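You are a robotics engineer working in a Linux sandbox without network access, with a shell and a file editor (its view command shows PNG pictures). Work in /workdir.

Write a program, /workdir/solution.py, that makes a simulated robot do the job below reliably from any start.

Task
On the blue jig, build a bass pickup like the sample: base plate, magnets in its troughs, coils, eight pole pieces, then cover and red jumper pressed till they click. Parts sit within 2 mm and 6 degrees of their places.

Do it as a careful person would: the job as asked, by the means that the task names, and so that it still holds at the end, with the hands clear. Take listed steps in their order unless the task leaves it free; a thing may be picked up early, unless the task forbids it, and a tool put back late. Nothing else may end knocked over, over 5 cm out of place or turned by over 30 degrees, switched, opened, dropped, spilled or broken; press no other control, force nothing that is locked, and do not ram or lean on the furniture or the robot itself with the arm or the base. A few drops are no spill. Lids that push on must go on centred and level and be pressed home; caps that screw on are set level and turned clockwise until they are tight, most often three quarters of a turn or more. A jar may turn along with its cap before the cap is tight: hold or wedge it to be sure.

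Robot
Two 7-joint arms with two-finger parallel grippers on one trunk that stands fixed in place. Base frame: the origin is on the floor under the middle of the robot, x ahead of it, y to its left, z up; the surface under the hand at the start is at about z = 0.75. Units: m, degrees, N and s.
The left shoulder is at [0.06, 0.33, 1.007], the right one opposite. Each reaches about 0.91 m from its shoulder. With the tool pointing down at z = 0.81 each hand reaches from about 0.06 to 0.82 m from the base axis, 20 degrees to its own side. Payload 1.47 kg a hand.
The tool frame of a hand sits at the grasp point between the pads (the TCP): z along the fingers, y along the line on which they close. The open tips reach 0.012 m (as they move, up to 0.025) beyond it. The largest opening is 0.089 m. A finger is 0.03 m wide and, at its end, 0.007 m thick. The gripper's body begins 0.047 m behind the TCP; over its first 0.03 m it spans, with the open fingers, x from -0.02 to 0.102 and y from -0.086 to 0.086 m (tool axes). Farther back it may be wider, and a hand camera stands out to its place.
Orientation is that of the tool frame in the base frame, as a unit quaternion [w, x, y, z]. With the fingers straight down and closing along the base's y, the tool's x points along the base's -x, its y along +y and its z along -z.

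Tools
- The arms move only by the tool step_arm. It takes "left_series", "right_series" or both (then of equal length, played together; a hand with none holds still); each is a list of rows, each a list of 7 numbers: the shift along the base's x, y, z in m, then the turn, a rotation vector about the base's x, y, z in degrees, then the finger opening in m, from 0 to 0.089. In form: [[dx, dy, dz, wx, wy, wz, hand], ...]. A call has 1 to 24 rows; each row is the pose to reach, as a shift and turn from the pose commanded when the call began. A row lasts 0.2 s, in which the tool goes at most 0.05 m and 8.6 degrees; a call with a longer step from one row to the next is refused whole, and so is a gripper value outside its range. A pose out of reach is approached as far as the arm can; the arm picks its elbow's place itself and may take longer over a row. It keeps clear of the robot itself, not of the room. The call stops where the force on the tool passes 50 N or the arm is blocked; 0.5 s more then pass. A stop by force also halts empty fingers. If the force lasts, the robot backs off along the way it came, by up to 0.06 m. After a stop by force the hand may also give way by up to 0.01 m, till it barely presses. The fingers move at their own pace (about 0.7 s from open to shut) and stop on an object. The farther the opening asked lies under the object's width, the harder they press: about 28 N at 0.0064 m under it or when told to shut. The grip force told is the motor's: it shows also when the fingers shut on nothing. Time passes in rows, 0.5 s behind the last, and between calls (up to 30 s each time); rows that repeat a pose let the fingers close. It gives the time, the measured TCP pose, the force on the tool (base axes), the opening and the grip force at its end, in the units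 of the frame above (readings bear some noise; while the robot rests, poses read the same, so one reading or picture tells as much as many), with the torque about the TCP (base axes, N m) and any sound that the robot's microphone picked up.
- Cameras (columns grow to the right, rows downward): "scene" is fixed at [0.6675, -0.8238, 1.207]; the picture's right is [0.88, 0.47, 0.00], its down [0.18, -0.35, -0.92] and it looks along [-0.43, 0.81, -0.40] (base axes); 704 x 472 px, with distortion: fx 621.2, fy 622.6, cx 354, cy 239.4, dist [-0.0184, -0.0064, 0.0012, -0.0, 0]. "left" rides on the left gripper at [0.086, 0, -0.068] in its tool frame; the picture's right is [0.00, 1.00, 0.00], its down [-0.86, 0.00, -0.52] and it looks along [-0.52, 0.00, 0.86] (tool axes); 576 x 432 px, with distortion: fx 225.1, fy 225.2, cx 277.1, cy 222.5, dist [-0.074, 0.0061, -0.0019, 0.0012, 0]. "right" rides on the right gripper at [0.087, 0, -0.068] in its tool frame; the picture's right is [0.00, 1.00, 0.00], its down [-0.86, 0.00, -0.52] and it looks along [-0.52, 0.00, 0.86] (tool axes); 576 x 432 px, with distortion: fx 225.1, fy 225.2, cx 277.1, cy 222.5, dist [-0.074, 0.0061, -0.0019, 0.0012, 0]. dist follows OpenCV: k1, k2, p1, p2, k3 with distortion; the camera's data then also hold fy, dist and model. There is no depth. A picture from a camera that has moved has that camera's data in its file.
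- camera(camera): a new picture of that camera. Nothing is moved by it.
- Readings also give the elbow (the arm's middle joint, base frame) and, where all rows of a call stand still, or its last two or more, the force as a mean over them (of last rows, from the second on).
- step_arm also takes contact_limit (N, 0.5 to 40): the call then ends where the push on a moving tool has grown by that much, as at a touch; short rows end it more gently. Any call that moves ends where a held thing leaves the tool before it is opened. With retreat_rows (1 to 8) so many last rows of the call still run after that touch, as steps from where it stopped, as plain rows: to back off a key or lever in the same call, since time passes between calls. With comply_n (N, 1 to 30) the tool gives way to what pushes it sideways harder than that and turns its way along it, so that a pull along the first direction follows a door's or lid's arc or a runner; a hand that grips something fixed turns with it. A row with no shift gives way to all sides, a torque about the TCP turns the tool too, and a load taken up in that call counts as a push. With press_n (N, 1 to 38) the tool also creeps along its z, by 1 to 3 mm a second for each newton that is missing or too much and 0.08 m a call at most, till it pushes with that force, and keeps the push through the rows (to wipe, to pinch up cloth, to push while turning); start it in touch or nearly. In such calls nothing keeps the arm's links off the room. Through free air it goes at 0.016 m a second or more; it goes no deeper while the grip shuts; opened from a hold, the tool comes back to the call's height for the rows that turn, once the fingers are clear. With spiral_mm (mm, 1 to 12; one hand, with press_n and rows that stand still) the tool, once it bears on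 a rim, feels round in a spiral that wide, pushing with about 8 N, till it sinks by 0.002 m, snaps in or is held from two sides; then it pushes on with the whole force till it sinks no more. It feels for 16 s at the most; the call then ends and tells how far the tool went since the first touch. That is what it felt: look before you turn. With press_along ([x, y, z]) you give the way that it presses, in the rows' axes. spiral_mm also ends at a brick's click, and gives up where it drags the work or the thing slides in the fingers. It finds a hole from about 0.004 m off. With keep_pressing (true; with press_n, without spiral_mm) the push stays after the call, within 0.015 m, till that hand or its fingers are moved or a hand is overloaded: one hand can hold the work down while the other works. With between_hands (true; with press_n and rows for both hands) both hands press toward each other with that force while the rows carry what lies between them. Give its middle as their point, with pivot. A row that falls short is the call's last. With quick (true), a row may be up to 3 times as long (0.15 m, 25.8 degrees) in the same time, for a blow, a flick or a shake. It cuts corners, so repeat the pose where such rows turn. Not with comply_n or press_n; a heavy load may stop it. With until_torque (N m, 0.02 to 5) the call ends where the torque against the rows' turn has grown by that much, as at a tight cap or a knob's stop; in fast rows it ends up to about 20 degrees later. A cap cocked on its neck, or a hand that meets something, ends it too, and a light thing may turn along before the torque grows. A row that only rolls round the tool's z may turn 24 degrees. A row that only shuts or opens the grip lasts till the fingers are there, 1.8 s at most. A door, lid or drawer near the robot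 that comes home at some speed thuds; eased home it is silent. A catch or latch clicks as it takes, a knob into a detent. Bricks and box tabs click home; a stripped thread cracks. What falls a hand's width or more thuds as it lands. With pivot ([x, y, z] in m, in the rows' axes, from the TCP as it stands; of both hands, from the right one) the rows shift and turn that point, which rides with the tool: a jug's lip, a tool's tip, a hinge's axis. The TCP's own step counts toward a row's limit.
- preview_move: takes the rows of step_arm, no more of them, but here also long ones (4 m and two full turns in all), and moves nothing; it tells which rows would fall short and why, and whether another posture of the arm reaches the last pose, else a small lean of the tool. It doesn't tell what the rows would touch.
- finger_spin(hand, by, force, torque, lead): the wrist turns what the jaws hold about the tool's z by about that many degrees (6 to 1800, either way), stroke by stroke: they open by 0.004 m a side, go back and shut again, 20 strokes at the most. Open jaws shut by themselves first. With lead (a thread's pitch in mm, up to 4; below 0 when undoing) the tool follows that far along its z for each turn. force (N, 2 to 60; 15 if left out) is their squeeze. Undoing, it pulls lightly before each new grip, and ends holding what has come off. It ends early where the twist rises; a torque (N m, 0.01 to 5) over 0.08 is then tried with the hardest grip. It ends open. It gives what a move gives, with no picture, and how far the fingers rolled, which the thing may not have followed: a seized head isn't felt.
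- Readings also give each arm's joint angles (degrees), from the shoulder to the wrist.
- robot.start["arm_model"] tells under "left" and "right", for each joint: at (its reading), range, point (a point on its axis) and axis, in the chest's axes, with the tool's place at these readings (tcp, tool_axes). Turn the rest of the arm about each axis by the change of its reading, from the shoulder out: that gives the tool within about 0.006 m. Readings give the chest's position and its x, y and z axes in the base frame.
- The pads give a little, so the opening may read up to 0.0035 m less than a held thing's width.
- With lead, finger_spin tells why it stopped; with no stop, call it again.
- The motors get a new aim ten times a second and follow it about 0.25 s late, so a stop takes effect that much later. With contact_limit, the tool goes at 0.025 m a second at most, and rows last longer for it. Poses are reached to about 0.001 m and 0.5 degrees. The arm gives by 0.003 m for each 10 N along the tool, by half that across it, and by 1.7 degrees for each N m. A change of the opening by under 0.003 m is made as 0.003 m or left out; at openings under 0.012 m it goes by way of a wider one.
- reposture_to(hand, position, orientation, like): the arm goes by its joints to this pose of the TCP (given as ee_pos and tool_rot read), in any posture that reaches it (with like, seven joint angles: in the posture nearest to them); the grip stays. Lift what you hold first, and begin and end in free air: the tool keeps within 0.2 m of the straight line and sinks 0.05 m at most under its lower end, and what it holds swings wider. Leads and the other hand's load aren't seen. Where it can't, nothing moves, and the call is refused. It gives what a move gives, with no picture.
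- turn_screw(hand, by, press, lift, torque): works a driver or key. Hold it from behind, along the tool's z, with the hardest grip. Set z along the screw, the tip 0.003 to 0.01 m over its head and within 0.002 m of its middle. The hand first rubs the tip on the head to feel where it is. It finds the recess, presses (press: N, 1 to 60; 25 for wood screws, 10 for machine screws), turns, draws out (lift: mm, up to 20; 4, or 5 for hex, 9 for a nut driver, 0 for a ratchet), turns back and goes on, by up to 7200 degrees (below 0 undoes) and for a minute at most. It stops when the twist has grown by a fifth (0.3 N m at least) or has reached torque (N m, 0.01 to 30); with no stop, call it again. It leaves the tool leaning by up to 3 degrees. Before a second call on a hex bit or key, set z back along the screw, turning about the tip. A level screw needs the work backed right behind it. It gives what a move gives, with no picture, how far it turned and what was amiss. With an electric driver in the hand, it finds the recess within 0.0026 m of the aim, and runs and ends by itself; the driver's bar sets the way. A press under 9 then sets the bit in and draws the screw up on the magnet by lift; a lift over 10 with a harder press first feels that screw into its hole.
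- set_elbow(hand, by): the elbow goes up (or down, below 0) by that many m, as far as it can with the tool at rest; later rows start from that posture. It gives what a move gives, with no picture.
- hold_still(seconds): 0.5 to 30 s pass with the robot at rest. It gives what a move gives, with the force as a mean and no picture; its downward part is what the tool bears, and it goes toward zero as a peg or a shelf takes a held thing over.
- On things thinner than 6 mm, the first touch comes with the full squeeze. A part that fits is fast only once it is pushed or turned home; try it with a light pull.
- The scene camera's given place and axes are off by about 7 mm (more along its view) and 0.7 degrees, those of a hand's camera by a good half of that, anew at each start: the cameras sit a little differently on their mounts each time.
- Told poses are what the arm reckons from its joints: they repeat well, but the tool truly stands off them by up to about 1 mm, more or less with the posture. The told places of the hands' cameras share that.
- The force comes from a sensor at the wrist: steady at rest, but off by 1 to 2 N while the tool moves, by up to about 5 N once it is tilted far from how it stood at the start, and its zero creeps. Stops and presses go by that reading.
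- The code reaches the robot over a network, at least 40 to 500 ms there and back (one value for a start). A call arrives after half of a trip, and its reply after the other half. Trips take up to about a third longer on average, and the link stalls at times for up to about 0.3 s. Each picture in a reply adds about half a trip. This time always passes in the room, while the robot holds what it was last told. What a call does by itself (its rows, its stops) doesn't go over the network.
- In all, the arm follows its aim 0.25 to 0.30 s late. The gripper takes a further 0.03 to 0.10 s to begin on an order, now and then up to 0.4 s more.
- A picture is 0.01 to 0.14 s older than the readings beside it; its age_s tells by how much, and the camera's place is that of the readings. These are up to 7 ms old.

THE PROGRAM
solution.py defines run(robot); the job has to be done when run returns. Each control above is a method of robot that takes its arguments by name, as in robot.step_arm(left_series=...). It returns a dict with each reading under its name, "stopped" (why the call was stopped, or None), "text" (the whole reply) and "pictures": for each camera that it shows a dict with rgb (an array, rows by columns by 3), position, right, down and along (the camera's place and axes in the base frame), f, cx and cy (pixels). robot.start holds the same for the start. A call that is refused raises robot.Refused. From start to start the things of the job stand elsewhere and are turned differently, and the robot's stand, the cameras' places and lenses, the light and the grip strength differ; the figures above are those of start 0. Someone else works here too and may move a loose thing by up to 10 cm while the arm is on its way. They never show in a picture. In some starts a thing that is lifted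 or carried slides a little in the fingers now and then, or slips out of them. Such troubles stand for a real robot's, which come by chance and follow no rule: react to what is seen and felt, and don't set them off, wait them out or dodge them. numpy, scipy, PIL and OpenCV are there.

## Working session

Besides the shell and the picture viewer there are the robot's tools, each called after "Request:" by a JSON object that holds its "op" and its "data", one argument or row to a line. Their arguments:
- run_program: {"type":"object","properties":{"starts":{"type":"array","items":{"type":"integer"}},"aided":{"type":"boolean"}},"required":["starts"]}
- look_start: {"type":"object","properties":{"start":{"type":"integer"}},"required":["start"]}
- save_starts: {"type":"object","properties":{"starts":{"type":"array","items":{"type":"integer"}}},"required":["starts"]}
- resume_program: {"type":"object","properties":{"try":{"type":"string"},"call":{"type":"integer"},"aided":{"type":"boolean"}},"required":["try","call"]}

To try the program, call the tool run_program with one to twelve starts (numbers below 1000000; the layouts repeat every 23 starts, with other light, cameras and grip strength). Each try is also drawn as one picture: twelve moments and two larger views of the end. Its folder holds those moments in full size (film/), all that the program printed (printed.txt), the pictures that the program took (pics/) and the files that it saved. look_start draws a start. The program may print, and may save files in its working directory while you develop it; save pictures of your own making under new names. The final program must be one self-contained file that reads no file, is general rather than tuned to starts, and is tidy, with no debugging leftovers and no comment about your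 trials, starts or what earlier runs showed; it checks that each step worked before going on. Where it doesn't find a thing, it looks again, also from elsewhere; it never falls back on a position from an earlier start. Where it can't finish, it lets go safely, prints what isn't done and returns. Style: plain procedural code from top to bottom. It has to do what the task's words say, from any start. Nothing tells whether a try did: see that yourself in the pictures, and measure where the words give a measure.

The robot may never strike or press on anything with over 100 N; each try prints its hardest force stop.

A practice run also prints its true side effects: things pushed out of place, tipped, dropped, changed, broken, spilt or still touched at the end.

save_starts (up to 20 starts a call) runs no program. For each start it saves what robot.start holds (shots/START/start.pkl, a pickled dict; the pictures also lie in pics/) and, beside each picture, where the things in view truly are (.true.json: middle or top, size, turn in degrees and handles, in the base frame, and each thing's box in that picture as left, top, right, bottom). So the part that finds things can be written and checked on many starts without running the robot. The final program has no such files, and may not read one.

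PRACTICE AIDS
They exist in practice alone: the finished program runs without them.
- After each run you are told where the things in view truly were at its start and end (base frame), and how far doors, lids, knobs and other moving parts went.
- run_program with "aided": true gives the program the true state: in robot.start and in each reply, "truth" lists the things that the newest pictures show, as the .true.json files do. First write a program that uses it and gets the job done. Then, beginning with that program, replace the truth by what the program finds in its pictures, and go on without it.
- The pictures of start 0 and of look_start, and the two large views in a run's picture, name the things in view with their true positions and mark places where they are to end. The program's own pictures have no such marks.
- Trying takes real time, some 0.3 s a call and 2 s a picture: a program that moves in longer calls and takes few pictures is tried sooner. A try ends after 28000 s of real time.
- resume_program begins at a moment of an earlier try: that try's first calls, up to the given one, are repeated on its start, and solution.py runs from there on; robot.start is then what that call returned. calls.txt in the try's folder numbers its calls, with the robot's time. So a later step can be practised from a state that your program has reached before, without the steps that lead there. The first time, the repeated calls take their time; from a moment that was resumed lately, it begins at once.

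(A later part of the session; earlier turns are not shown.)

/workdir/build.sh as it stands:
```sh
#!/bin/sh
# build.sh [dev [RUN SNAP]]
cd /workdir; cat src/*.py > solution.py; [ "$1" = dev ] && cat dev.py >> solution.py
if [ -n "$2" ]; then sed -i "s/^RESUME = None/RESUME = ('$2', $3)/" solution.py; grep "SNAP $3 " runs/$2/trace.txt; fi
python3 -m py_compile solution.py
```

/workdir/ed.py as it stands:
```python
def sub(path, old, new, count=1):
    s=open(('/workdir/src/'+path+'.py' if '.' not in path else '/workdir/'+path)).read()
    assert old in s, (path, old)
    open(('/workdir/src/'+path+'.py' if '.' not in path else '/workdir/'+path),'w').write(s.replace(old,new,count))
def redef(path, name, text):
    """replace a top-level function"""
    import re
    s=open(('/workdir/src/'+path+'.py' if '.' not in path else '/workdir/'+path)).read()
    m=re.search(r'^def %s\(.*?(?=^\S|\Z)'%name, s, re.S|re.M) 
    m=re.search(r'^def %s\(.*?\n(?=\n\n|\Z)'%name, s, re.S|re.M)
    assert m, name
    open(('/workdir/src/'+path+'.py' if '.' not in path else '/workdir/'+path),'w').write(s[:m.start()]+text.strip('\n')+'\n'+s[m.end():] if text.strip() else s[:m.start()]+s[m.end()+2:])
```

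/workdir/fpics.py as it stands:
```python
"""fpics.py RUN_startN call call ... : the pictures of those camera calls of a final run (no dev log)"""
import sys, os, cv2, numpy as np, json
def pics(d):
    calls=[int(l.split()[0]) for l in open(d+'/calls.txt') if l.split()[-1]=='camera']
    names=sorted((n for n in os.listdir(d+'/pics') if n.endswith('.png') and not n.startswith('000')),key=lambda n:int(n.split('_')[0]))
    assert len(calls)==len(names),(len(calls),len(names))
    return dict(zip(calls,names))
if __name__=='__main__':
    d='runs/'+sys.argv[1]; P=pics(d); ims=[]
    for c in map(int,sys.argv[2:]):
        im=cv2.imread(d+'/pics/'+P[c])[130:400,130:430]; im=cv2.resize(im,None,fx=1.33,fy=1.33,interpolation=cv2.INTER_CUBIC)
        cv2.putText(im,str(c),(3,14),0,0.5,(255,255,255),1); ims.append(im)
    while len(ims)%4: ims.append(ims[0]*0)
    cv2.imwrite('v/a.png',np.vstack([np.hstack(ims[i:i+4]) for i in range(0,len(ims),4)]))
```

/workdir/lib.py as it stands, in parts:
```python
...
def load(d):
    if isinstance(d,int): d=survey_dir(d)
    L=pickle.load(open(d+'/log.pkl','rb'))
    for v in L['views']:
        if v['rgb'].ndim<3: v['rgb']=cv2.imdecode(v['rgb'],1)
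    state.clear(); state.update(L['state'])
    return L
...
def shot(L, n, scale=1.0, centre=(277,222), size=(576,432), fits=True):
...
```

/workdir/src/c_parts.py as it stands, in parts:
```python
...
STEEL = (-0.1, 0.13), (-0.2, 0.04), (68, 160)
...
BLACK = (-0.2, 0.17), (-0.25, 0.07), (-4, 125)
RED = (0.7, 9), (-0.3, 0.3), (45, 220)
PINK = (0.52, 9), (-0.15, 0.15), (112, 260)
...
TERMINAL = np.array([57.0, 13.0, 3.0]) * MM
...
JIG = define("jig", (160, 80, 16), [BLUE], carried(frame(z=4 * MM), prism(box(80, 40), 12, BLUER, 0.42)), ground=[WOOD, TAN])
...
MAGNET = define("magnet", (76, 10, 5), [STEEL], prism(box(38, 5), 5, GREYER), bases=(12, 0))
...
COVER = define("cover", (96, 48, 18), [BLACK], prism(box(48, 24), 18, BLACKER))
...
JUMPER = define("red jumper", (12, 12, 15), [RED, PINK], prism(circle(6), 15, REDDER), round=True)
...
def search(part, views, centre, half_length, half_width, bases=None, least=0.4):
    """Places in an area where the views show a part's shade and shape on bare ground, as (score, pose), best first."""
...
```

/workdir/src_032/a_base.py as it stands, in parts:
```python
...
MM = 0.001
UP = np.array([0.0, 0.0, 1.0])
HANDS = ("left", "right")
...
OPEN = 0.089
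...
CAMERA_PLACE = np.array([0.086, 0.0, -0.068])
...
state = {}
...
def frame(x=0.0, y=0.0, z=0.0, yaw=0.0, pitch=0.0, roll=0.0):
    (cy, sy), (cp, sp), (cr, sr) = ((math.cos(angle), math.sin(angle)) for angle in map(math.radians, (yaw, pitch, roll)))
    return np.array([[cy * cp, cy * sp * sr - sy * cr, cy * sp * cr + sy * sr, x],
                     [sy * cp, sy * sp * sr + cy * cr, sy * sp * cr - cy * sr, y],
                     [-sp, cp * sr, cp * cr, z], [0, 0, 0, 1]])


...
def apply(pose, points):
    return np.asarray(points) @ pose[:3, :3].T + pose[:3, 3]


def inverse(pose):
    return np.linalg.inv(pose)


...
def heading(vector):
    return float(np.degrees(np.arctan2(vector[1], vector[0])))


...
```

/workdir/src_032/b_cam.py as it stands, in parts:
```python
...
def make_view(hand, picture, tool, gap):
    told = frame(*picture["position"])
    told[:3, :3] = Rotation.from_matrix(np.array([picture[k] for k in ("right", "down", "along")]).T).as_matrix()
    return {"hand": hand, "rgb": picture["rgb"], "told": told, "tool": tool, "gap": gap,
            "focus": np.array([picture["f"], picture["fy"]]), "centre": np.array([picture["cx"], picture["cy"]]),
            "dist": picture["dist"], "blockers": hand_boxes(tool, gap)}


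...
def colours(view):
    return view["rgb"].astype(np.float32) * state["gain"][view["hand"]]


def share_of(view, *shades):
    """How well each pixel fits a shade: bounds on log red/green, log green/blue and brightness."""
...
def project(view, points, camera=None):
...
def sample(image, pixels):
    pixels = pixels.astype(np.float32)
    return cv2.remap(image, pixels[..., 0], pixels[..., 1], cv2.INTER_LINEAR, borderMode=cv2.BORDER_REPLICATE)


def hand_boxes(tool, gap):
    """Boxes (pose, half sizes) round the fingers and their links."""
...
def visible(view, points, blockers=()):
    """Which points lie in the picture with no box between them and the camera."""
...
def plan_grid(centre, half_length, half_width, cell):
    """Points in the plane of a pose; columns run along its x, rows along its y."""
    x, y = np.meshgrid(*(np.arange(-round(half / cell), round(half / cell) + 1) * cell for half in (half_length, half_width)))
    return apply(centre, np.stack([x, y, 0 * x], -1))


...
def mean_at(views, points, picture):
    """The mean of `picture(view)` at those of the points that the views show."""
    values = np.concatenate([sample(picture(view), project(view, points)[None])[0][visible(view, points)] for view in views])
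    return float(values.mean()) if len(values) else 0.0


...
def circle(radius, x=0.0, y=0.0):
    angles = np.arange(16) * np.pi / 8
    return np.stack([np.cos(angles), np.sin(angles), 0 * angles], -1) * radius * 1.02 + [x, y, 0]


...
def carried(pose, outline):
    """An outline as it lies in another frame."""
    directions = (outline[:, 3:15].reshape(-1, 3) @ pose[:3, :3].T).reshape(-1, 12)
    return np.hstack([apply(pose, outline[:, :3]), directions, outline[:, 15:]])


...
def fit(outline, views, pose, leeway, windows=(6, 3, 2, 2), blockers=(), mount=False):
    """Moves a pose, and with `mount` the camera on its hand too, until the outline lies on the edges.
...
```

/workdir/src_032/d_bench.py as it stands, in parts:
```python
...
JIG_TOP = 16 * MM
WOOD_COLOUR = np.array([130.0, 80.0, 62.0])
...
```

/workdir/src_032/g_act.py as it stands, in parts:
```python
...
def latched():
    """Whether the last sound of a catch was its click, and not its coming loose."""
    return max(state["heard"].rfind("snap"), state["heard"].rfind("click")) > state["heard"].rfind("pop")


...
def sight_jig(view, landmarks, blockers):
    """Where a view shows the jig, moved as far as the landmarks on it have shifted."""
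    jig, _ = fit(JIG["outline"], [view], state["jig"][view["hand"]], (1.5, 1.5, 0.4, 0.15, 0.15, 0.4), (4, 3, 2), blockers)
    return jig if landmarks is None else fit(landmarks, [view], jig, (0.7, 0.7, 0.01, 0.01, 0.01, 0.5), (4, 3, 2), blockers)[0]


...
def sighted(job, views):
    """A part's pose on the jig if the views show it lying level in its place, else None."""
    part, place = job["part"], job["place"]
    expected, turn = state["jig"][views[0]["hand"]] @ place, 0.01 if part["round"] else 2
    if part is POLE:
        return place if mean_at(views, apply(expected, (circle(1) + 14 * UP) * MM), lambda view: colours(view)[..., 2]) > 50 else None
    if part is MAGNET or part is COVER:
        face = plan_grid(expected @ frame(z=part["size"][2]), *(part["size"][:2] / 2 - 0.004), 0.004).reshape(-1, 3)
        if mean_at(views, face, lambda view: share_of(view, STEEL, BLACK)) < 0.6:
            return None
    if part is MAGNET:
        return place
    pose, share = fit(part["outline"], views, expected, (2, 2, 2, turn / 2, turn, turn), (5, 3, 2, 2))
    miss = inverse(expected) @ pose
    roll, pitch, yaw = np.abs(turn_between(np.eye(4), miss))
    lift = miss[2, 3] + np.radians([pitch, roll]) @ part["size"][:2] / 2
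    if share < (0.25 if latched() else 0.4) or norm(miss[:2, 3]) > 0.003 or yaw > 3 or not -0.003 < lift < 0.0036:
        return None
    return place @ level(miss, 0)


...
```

View /workdir/v/b.png

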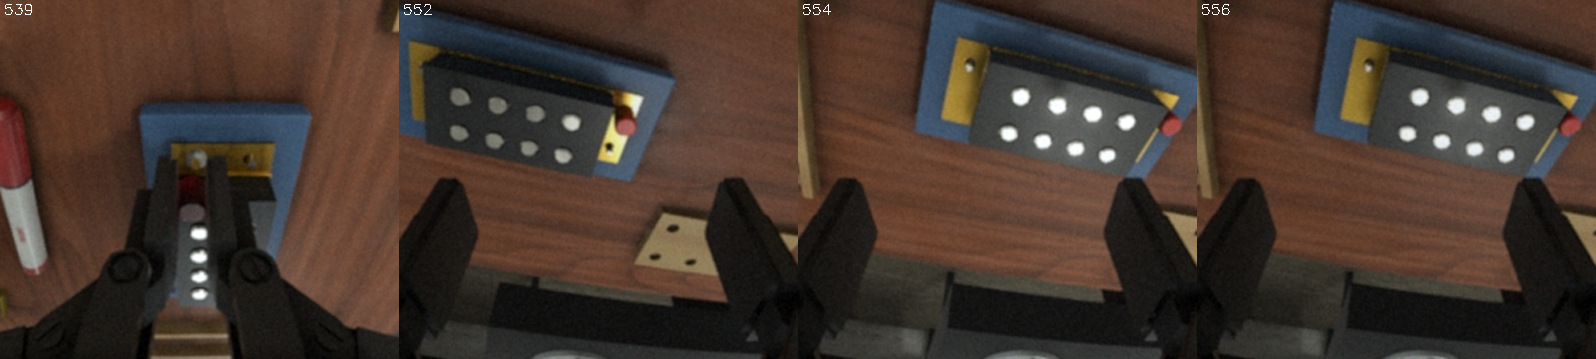

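```bash
cd /workdir && cat > fviews.py <<'E'
"""views and a calibration from the pictures of a final run"""
from lib import *
from fpics import pics
def fview(d,P,c,gap=OPEN):
    name=P[c]; hand=name[:-4].split('_')[1]; j=json.load(open(d+'/pics/'+name[:-4]+'.json')); j['rgb']=cv2.imread(d+'/pics/'+name)[...,::-1].copy()
    cam=np.eye(4); cam[:3,:3]=Rotation.from_matrix(np.array([[0,1,0],[-.857,0,-.515],[-.515,0,.857]]).T).as_matrix(); cam[:3,3]=CAMERA_PLACE
    v=make_view(hand,j,np.eye(4),gap); v['tool']=v['told']@inverse(cam); v['blockers']=hand_boxes(v['tool'],gap); v['n']=c
    return v
def fcal(d,jig):
    P=pics(d); state.clear(); state.update(mount={h:np.eye(4) for h in HANDS},gain={h:np.ones(3,np.float32) for h in HANDS},jig={},fixtures=[],heard='snap',bench=jig)
    for hand,cs in (('left',sorted(P)[2:8]),('right',sorted(P)[8:14])):
        views=[fview(d,P,c) for c in cs]; assert all(v['hand']==hand for v in views)
        around = apply(jig, [[[x, y, 0] for x in np.linspace(-0.16, 0.16, 40)] for y in (-0.09, -0.06, 0.06, 0.09)])
        wood = np.vstack([sample(view["rgb"], project(view, around))[visible(view, around)] for view in views]).astype(float)
        state["gain"][hand] = (WOOD_COLOUR / np.median(wood[wood[:, 0] > 1.25 * wood[:, 1]], 0)).astype(np.float32)
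        state["jig"][hand], share = fit(JIG["outline"], views, jig, (8, 8, 0.02, 0.01, 0.01, 3), (16, 10, 6, 3, 2, 2), mount=True)
    return P
E
cat > /tmp/a.py <<'E'
from fviews import *
ims=[]
for k,jig,pairs in (('209',frame(.515,.455,.75,-90),((552,554),(556,558))),('206',frame(.651,-.007,.75,-135),((704,706),(708,710)))):
    d='runs/033_start'+k; P=fcal(d,jig)
    for pr in pairs:
        vs=[fview(d,P,c) for c in pr]; hand=vs[0]['hand']; J=state['jig'][hand]
        vs=[{**v,'told':J@inverse(sight_jig(v,None,()))@v['told']} for v in vs]
        exp=J@frame(z=JIG_TOP)@frame(*TERMINAL[:2],5.5*MM)
        pose,share=fit(JUMPER['outline'],vs,exp,(2,2,2,.005,.01,.01),(5,3,2,2))
        print(k,pr,np.round((inverse(exp)@pose)[:3,3]*1000,1),round(share,2))
        if len(ims)%4==0 or len(ims)==2:
          for v in vs:
            c=project(v,apply(exp,[0,0,.008])).astype(int); im=cv2.resize(v['rgb'][c[1]-25:c[1]+25,c[0]-25:c[0]+25,::-1],None,fx=7,fy=7,interpolation=cv2.INTER_CUBIC)
            for p,col in ((exp,(0,255,0)),(pose,(255,255,0))):
                for q in project(v,carried(p,JUMPER['outline'])[:,:3]): cv2.circle(im,tuple(((q-c+25+.5)*7).astype(int)),1,col,-1)
            if pr==pairs[0]: ims.append(im)
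cv2.imwrite('v/a.png',np.hstack(ims))
E
PYTHONPATH=.:$PYTHONPATH python3 /tmp/a.py; grep -h "fit sighted" runs/03[012]_start*/trace.txt -A1 | grep -B1 "sighted red" | grep "fit" | awk '{print $NF}' | sort -n | tr '\n' ' '; sed -n '/^def edge/,/^def find_edges/p' src/b_cam.py
```

```text
209 (552, 554) [ 1.7  0.2 -3.2] 0.62
209 (556, 558) [ 1.6  0.3 -3.1] 0.6
206 (704, 706) [ 1.4 -0.1 -3.4] 0.63
206 (708, 710) [ 1.4 -0.  -3.5] 0.65
0.00 0.06 0.07 0.08 0.08 0.09 0.10 0.12 0.12 0.12 0.12 0.12 0.12 0.17 0.43 0.46 0.46 0.47 0.47 0.48 0.48 0.48 0.49 0.51 0.53 0.53 0.53 0.57 0.57 0.57 0.59 0.60 0.60 0.60 0.62 0.62 0.65 0.67 0.70 0.72 0.73 0.73 0.73 0.75 0.77 0.77 0.78 0.78 def edge(start, end, outward, one, other, mix):
    count = max(1, int(norm(end - start) / 2))
    points = start + (end - start) * ((np.arange(count) + 0.5) / count)[:, None]
    return np.hstack([points * MM, np.tile(np.r_[unit(end - start), outward, one, other, mix], (count, 1))])


def box(half_length, half_width):
    return np.array([[1, -1, 0], [1, 1, 0], [-1, 1, 0], [-1, -1, 0]]) * [half_length, half_width, 0]


def circle(radius, x=0.0, y=0.0):
    angles = np.arange(16) * np.pi / 8
    return np.stack([np.cos(angles), np.sin(angles), 0 * angles], -1) * radius * 1.02 + [x, y, 0]


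def sides(corners):
    ends = np.roll(corners, -1, 0)
    normals = unit(np.cross(ends - corners, UP))
    return zip(corners, ends, normals, np.roll(normals, -1, 0))


def rim(corners, top, mix):
    """The edges of a top face; sizes in mm."""
    return np.vstack([edge(start + top * UP, end + top * UP, out, UP, 0 * UP, mix) for start, end, out, _ in sides(corners)])


def prism(corners, top, mix, steepest=0.0):
    """The edges of an upright body that can stand out against its background; sizes in mm.

    A foot edge is left out where its side is seen at a slope of less than `steepest`.
    """
    rows = []
    for start, end, out, following in sides(corners):
        rows += [edge(start + top * UP, end + top * UP, out + UP, UP, out, mix),
                 edge(start, end, out - UP, -UP, out - steepest * UP, mix),
                 edge(end, end + top * UP, out + following, out, following, mix)]
    return np.vstack(rows)


def carried(pose, outline):
    """An outline as it lies in another frame."""
    directions = (outline[:, 3:15].reshape(-1, 3) @ pose[:3, :3].T).reshape(-1, 12)
    return np.hstack([apply(pose, outline[:, :3]), directions, outline[:, 15:]])


def find_edges(view, image, outline, pose, window, blockers):
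```

View /workdir/v/a.png

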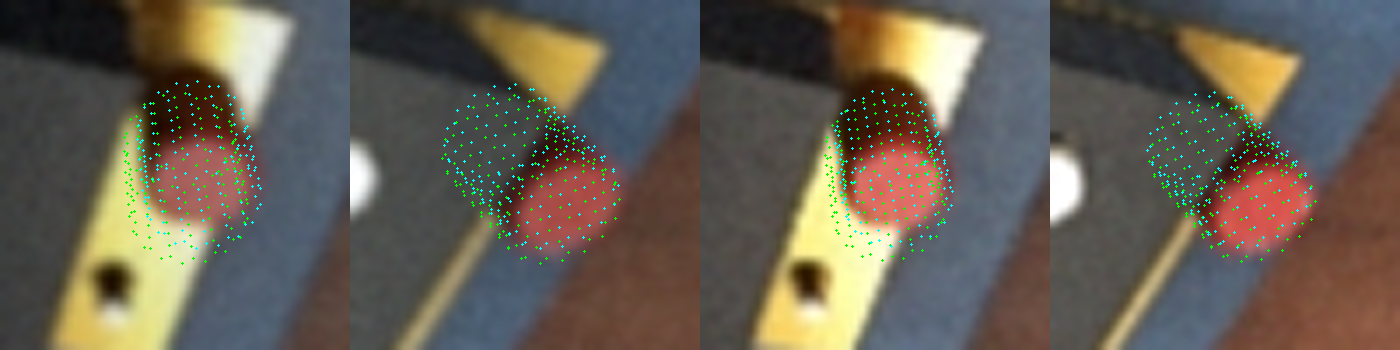

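```bash
cd /workdir && cat > /tmp/a.py <<'E'
from t_case import *
import glob
for d in sorted(glob.glob('runs/02[5-9]_start*')+glob.glob('runs/03[012]_start*'))[int(sys.argv[1])::2]:
    if not os.path.exists(d+'/trace.txt'): continue
    T=open(d+'/trace.txt').read().splitlines()
    idx=[i for i,l in enumerate(T) if 'sighted red' in l]
    if not idx: continue
    L=load(d); plate=L['snaps'][-1]['done'][0][0]; place=plate@frame(*TERMINAL[:2],5.5*MM)
    for i in idx:
        n=int(T[i].split()[1][1:]); vs=L['views'][n-1:n+1]; J=state['jig'][vs[0]['hand']]
        vs=[{**v,'told':J@inverse(sight_jig(v,None,()))@v['told']} for v in vs]
        top=apply(J@place,(circle(2.5)+15*UP)*MM)
        r=[mean_at([v],top,lambda view: share_of(view,RED,PINK)) for v in vs]
        m=re.search(r'\[(.*?)\|',T[i-1])
        print(T[i].split()[-1],'%.2f %.2f'%(min(r),max(r)),d[5:],n,m.group(1) if m else '',flush=True)
E
(PYTHONPATH=.:$PYTHONPATH timeout 560 python3 /tmp/a.py 0 > /tmp/o0 2>&1 &  PYTHONPATH=.:$PYTHONPATH timeout 560 python3 /tmp/a.py 1 > /tmp/o1 2>&1; wait); cat /tmp/o0 /tmp/o1 | wc -l; cat /tmp/o0 /tmp/o1 | grep -v "^False 0.00 0.00" | grep -v "^True 1.00 1.00" | sort | head -40; echo; cat /tmp/o0 /tmp/o1 | grep ^True | awk '{print $NF}' | sort -n | head -12 | tr '\n' ' '
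```

```text
87
True 0.00 0.99 029_start123 178 -0.3 1.5 -1.1
True 0.00 1.00 025_start59 186 -1.1 0.7 -0.7
True 0.00 1.00 025_start63 141 -1.0 -0.1 -0.7
True 0.00 1.00 030_start132 154 -0.8 0.1 -1.0
True 0.00 1.00 031_start146 191 -0.1 0.8 -1.1
True 0.00 1.00 032_start155 254 -0.7 0.0 -0.8
True 0.28 1.00 025_start55 178 -0.6 1.0 0.1
True 0.32 1.00 026_start81 305 1.6 0.1 -2.4
True 0.49 1.00 025_start51 160 1.6 0.8 -3.0
True 0.49 1.00 029_start122 195 0.9 0.8 -2.5
True 0.49 1.00 032_start166 181 2.0 1.0 -2.9
True 0.50 1.00 025_start57 134 -0.2 0.5 0.1
True 0.51 1.00 030_start142 176 1.0 0.2 -2.9
True 0.55 0.98 030_start139 143 1.0 0.6 -2.7
True 0.55 1.00 029_start124 160 1.2 2.7 -1.5
True 0.55 1.00 032_start161 219 0.9 1.8 -1.3
True 0.58 1.00 025_start62 194 0.8 0.1 -2.7
True 0.63 1.00 031_start149 150 -0.5 2.7 -0.4
True 0.64 1.00 032_start165 192 0.4 -0.3 -1.5
True 0.66 1.00 030_start143 160 2.7 -0.6 -2.4
True 0.70 1.00 030_start136 204 0.3 1.2 -1.8
True 0.75 1.00 031_start150 201 -0.3 0.1 -2.1
True 0.85 1.00 032_start163 143 1.0 0.8 -1.4
True 0.87 1.00 032_start158 196 0.1 1.0 -1.7
True 0.89 1.00 030_start140 149 0.5 0.5 -2.2
True 0.91 1.00 026_start69 193 0.7 1.0 -0.7
True 0.91 1.00 032_start162 185 1.3 -0.0 -2.3
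True 0.94 1.00 025_start52 244 0.0 0.9 -2.0
True 0.96 1.00 029_start126 273 -0.6 0.7 0.4
True 0.97 1.00 030_start135 157 1.0 0.2 -1.8
True 0.97 1.00 031_start159 242 0.5 -0.8 -2.6
True 0.98 1.00 029_start131 198 0.5 1.3 -0.8
True 0.98 1.00 030_start133 166 0.4 0.1 -2.1
True 0.98 1.00 031_start154 226 -0.5 1.0 -0.4
True 0.99 1.00 025_start66 174 1.0 0.2 -1.4
True 0.99 1.00 029_start127 134 -1.1 1.3 -0.7

-3.0 -2.9 -2.9 -2.7 -2.7 -2.6 -2.5 -2.4 -2.4 -2.3 -2.2 -2.1 
```

```bash
cd /workdir && cat > /tmp/e.py <<'E'
from ed import *
sub('g_act','''    if part is MAGNET or part is COVER:
        face =''','''    if part is JUMPER:
        return place if mean_at(views, apply(expected, (circle(2.5) + 15 * UP) * MM), lambda view: share_of(view, RED, PINK)) > 0.4 else None
    if part is MAGNET or part is COVER:
        face =''')
sub('g_act','''    expected, turn = state["jig"][views[0]["hand"]] @ place, 0.01 if part["round"] else 2
''','''    expected = state["jig"][views[0]["hand"]] @ place
''')
sub('g_act','(2, 2, 2, turn / 2, turn, turn), (5, 3, 2, 2))','(2, 2, 2, 1, 2, 2), (5, 3, 2, 2))')
E
PYTHONPATH=.:$PYTHONPATH python3 /tmp/e.py; cat > /tmp/a.py <<'E'
import glob,re,numpy as np,collections
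R=collections.defaultdict(list)
for d in sorted(glob.glob('runs/02[5-9]_start*')+glob.glob('runs/03[012]_start*')):
    try: T=open(d+'/trace.txt').read().splitlines()
    except: continue
    for i,l in enumerate(T):
        m=re.search(r'sighted (base plate|coil|cover) (\w+) .* (True|False)',l)
        if m and 'fit sighted' in T[i-1]:
            f=re.search(r'\[(.*?)\|(.*?)\] (\S+)',T[i-1]); t=np.array(f.group(1).split(),float); r=np.abs(np.array(f.group(2).split(),float))
            size={'base plate':(130,50),'coil':(90,21),'cover':(96,48)}[m.group(1)]
            R[m.group(1),m.group(3)].append((np.hypot(*t[:2]),t[2]+np.radians(r[[1,0]])@size/2,r[2],float(f.group(3)),d[5:],m.group(2)))
for k,v in sorted(R.items()):
    a=np.array([x[:4] for x in v])
    if k[1]=='True': print(k,len(v),'xy',np.sort(a[:,0])[-4:].round(1),'lift',np.sort(a[:,1])[:3].round(1),np.sort(a[:,1])[-4:].round(1),'yaw',a[:,2].max(),'share',np.sort(a[:,3])[:4])
    else: print(k,len(v),[(*np.round(x[:4],2).tolist(),*x[4:]) for x in v if x[3]>0.3 and x[0]<4.5 and -5<x[1]<5.5][:12])
E
python3 /tmp/a.py
```

```text
('base plate', 'False') 11 []
('base plate', 'True') 69 xy [0.8 0.8 0.8 0.9] lift [-0.4 -0.3 -0.2] [0.9 1.  1.  1. ] yaw 0.5 share [0.8  0.83 0.86 0.87]
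('coil', 'False') 56 [(4.12, 2.13, 0.2, 0.35, '025_start52', 'check_for_fallen'), (4.0, 2.19, 0.4, 0.36, '025_start52', 'check_for_fallen'), (3.61, 1.91, 0.2, 0.32, '031_start153', 'check_for_fallen')]
('coil', 'True') 405 xy [2.1 2.1 2.2 2.2] lift [-1.1 -0.8 -0.6] [1.9 1.9 2.  2.1] yaw 1.2 share [0.75 0.75 0.76 0.76]
('cover', 'False') 3 [(3.25, 0.26, 0.2, 0.56, '026_start69', 'check_for_fallen'), (3.91, 0.01, 0.6, 0.75, '026_start78', 'check_for_fallen'), (3.16, 4.91, 0.3, 0.43, '026_start81', 'check_for_fallen')]
('cover', 'True') 76 xy [2.6 2.6 2.7 2.9] lift [-1.3 -1.  -0.9] [2.6 2.7 2.8 3.6] yaw 2.0 share [0.44 0.45 0.47 0.47]
```

```bash
cd /workdir && cat > /tmp/a.py <<'E'
from t_case import *
import glob
rows=[]
for d in sorted(glob.glob('runs/02[5-9]_start*')+glob.glob('runs/03[012]_start*')):
    try: T=open(d+'/trace.txt').read().splitlines()
    except: continue
    for i,l in enumerate(T):
        if 'sighted cover' in l and 'fit sighted' in T[i-1]:
            f=re.search(r'\[(.*?)\|(.*?)\] (\S+)',T[i-1]); t=np.array(f.group(1).split(),float); r=np.array(f.group(2).split(),float)
            rows.append((d,int(l.split()[1][1:]),t,r,float(f.group(3)),l.split()[-1]))
A=np.array([[*r[2],*r[3]] for r in rows if r[5]=='True']); print(A.mean(0).round(2),A.std(0).round(2))
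bad=[r for r in rows if r[5]=='False']+sorted([r for r in rows if r[5]=='True'],key=lambda r:-np.hypot(*r[2][:2]))[:1]
ims=[]
for d,n,t,r,sh,ok in bad:
    print(d,n,t,r,sh,ok); L=load(d)
    for m in (n-1,n): ims.append(shot(L,m,2.2,apply(state['bench'],[0,0,0.035]),(400,300)))
cv2.imwrite('v/a.png',np.vstack([np.hstack(ims[i:i+4]) for i in range(0,len(ims),4)]))
E
PYTHONPATH=.:$PYTHONPATH python3 /tmp/a.py
```

```text
[ 0.19  0.34 -0.07 -0.05  0.76 -0.1 ] [0.64 1.03 0.79 0.43 0.87 0.52]
runs/026_start69 176 [ 2.3  2.3 -0.2] [-0.5 -0.3  0.2] 0.56 False
runs/026_start78 142 [ 3.   2.5 -0.7] [-0.1 -0.8  0.6] 0.75 False
runs/026_start81 248 [-1.   3.   4.7] [-0.3 -0.1  0.3] 0.43 False
runs/030_start142 161 [ 0.8  2.8 -0.8] [ 0.2  1.3 -1.2] 0.53 True
```

View /workdir/v/a.png

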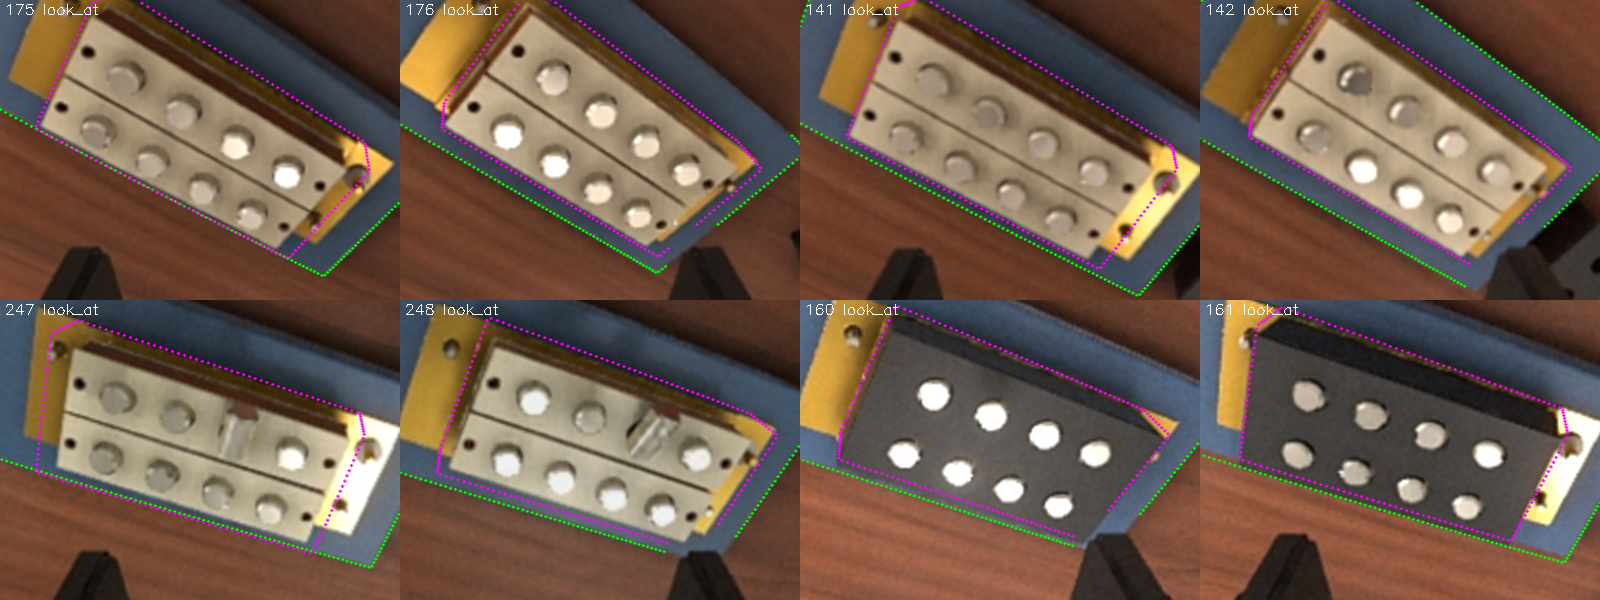

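```bash
cd /workdir && cat > /tmp/e.py <<'E'
from ed import *
sub('g_act','''    if part is MAGNET:
        return place
''','''    if part is MAGNET or (part is COVER and latched()):
        return place
''')
sub('g_act','share < (0.25 if latched() else 0.4) or','share < 0.4 or')
E
PYTHONPATH=.:$PYTHONPATH python3 /tmp/e.py; cat > /tmp/a.py <<'E'
from t_case import *
import glob
for d in sorted(glob.glob('runs/02[5-9]_start*')+glob.glob('runs/03[012]_start*'))[int(sys.argv[1])::2]:
    if not os.path.exists(d+'/trace.txt'): continue
    T=open(d+'/trace.txt').read().splitlines()
    L=load(d); done=L['snaps'][-1]['done']
    if not done or done[0][0] is None: continue
    plate=done[0][0]
    for i,l in enumerate(T):
        m=re.search(r'v(\d+) +sighted (cover|magnet|pole piece) (\w+) \[(.*?)\] (\w+)',l)
        if not m: continue
        n=int(m.group(1)); single=m.group(2)=='pole piece' and m.group(3)=='secure'
        if m.group(2)=='pole piece' and not single and m.group(3)!='fit_all': continue
        vs=L['views'][n-(not single):n+1]; J=state['jig'][vs[0]['hand']]
        if not single: vs=[{**v,'told':J@inverse(sight_jig(v,None,()))@v['told']} for v in vs]
        xy=np.array(m.group(4).split(),float)/1000
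        if m.group(2)=='pole piece':
            val=mean_at(vs,apply(J@frame(*xy,JIG_TOP+7*MM),(circle(1)+14*UP)*MM),lambda view: colours(view)[...,2])
        else:
            part=COVER if m.group(2)=='cover' else MAGNET
            e=J@frame(*xy,JIG_TOP+(4.6 if part is COVER else 2)*MM,heading(plate[:3,0]))
            face = plan_grid(e @ frame(z=part["size"][2]), *(part["size"][:2] / 2 - 0.004), 0.004).reshape(-1, 3)
            val=mean_at(vs, face, lambda view: share_of(view, STEEL, BLACK))
        print(m.group(2)[:4],m.group(5),'%.2f'%val,d[5:],n,flush=True)
E
(PYTHONPATH=.:$PYTHONPATH timeout 560 python3 /tmp/a.py 0 > /tmp/o0 2>&1 &  PYTHONPATH=.:$PYTHONPATH timeout 560 python3 /tmp/a.py 1 > /tmp/o1 2>&1; wait); for p in cove magn pole; do echo $p $(cat /tmp/o0 /tmp/o1 | grep -c "^$p True"); cat /tmp/o0 /tmp/o1 | grep "^$p True" | sort -k3 -n | head -6 | cut -d' ' -f3- | tr '\n' ';'; echo;  cat /tmp/o0 /tmp/o1 | grep "^$p False" | sort -k3 -n -r | head -5 | cut -d' ' -f3- | tr '\n' ';'; echo; done
```

```text
cove 76
0.00 026_start81 264;0.01 026_start81 262;0.02 030_start136 157;0.02 030_start136 159;0.02 030_start136 179;0.03 025_start64 158;
0.13 032_start167 181;0.10 031_start144 154;0.06 026_start78 142;0.05 032_start160 167;0.03 026_start69 176;
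magn 277
0.67 030_start136 65;0.69 030_start136 63;0.74 026_start90 72;0.75 032_start165 74;0.77 025_start66 65;0.80 026_start81 63;
0.54 031_start149 45;0.04 032_start157 52;0.00 032_start167 55;0.00 032_start167 55;0.00 032_start166 50;
pole 1116
51.75 032_start156 129;51.95 032_start161 185;54.00 029_start126 140;72.10 026_start98 122;78.58 026_start121 130;81.30 029_start126 238;
16.67 026_start90 188;11.81 026_start90 233;8.43 032_start155 138;6.18 032_start160 135;3.82 032_start166 131;
```

```bash
cd /workdir && cat /tmp/o0 /tmp/o1 | grep "^cove True" | sort -k3 -n | awk '{printf "%s ", $3}' | cut -c1-130; echo; for a in "032_start156 129" "032_start161 185" "029_start126 140" "031_start149 45"; do set -- $a; grep -E " v$2 +sighted" runs/$1/trace.txt | cut -c1-70| head -3; done; cat > /tmp/a.py <<'E'
from t_case import *
ims=[]
for d,n in (('032_start156',129),('032_start161',185),('029_start126',140),('031_start149',45)):
    L=load('runs/'+d); ims.append(shot(L,n,2.2,apply(state['bench'],[0,0,0.035]),(400,300),fits=False))
cv2.imwrite('v/a.png',np.hstack(ims))
E
PYTHONPATH=.:$PYTHONPATH python3 /tmp/a.py
```

```text
0.00 0.01 0.02 0.02 0.02 0.03 0.03 0.03 0.03 0.03 0.81 0.82 0.82 0.83 0.83 0.83 0.84 0.84 0.84 0.84 0.84 0.84 0.84 0.84 0.85 0.85 

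 864 v129   sighted pole piece secure [29. 12.] True
 868 v129   sighted pole piece check_for_fallen [-28. -10.] False
 868 v129   sighted pole piece check_for_fallen [ -9. -10.] False
1226 v185   sighted pole piece secure [ 29. -10.] True
1171 v140   sighted pole piece secure [-10. -11.] True
1176 v140   sighted pole piece check_for_fallen [  9. -11.] False
1176 v140   sighted pole piece check_for_fallen [ 28. -11.] False
 318 v45   sighted magnet check_for_fallen [  0. -11.] False
```

View /workdir/v/a.png

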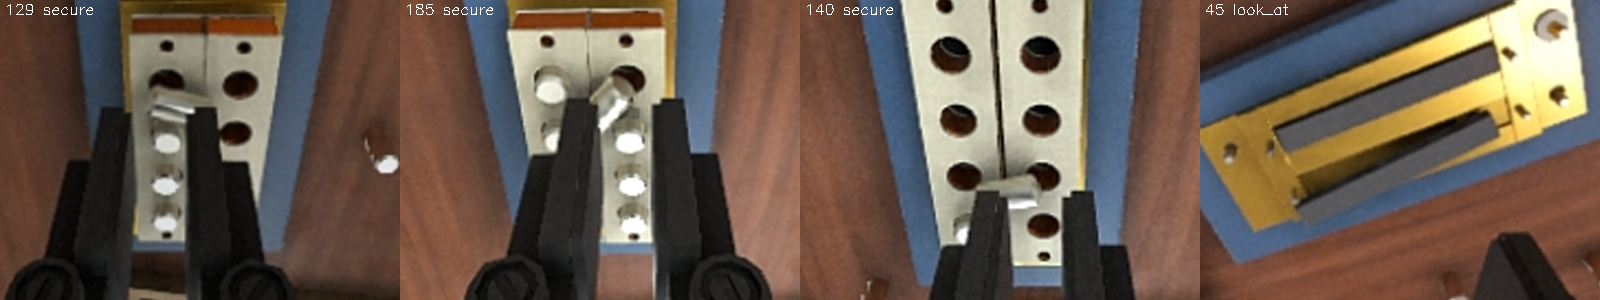

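```bash
cd /workdir && ./build.sh && python3 tidy.py && cp solution.py keep_034_final.py && sed -n '/^def sighted/,/^def secure/p' solution.py
```

```text
unused top: [] dups: []
blank runs 0 longest 145 lines 1643 trailing 0
[]
def sighted(job, views):
    """A part's pose on the jig if the views show it lying level in its place, else None."""
    part, place = job["part"], job["place"]
    expected = state["jig"][views[0]["hand"]] @ place
    if part is POLE:
        return place if mean_at(views, apply(expected, (circle(1) + 14 * UP) * MM), lambda view: colours(view)[..., 2]) > 50 else None
    if part is JUMPER:
        return place if mean_at(views, apply(expected, (circle(2.5) + 15 * UP) * MM), lambda view: share_of(view, RED, PINK)) > 0.4 else None
    if part is MAGNET or part is COVER:
        face = plan_grid(expected @ frame(z=part["size"][2]), *(part["size"][:2] / 2 - 0.004), 0.004).reshape(-1, 3)
        if mean_at(views, face, lambda view: share_of(view, STEEL, BLACK)) < 0.6:
            return None
    if part is MAGNET or (part is COVER and latched()):
        return place
    pose, share = fit(part["outline"], views, expected, (2, 2, 2, 1, 2, 2), (5, 3, 2, 2))
    miss = inverse(expected) @ pose
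    roll, pitch, yaw = np.abs(turn_between(np.eye(4), miss))
    lift = miss[2, 3] + np.radians([pitch, roll]) @ part["size"][:2] / 2
    if share < 0.4 or norm(miss[:2, 3]) > 0.003 or yaw > 3 or not -0.003 < lift < 0.0036:
        return None
    return place @ level(miss, 0)


def secure(job, hand, grip):
```

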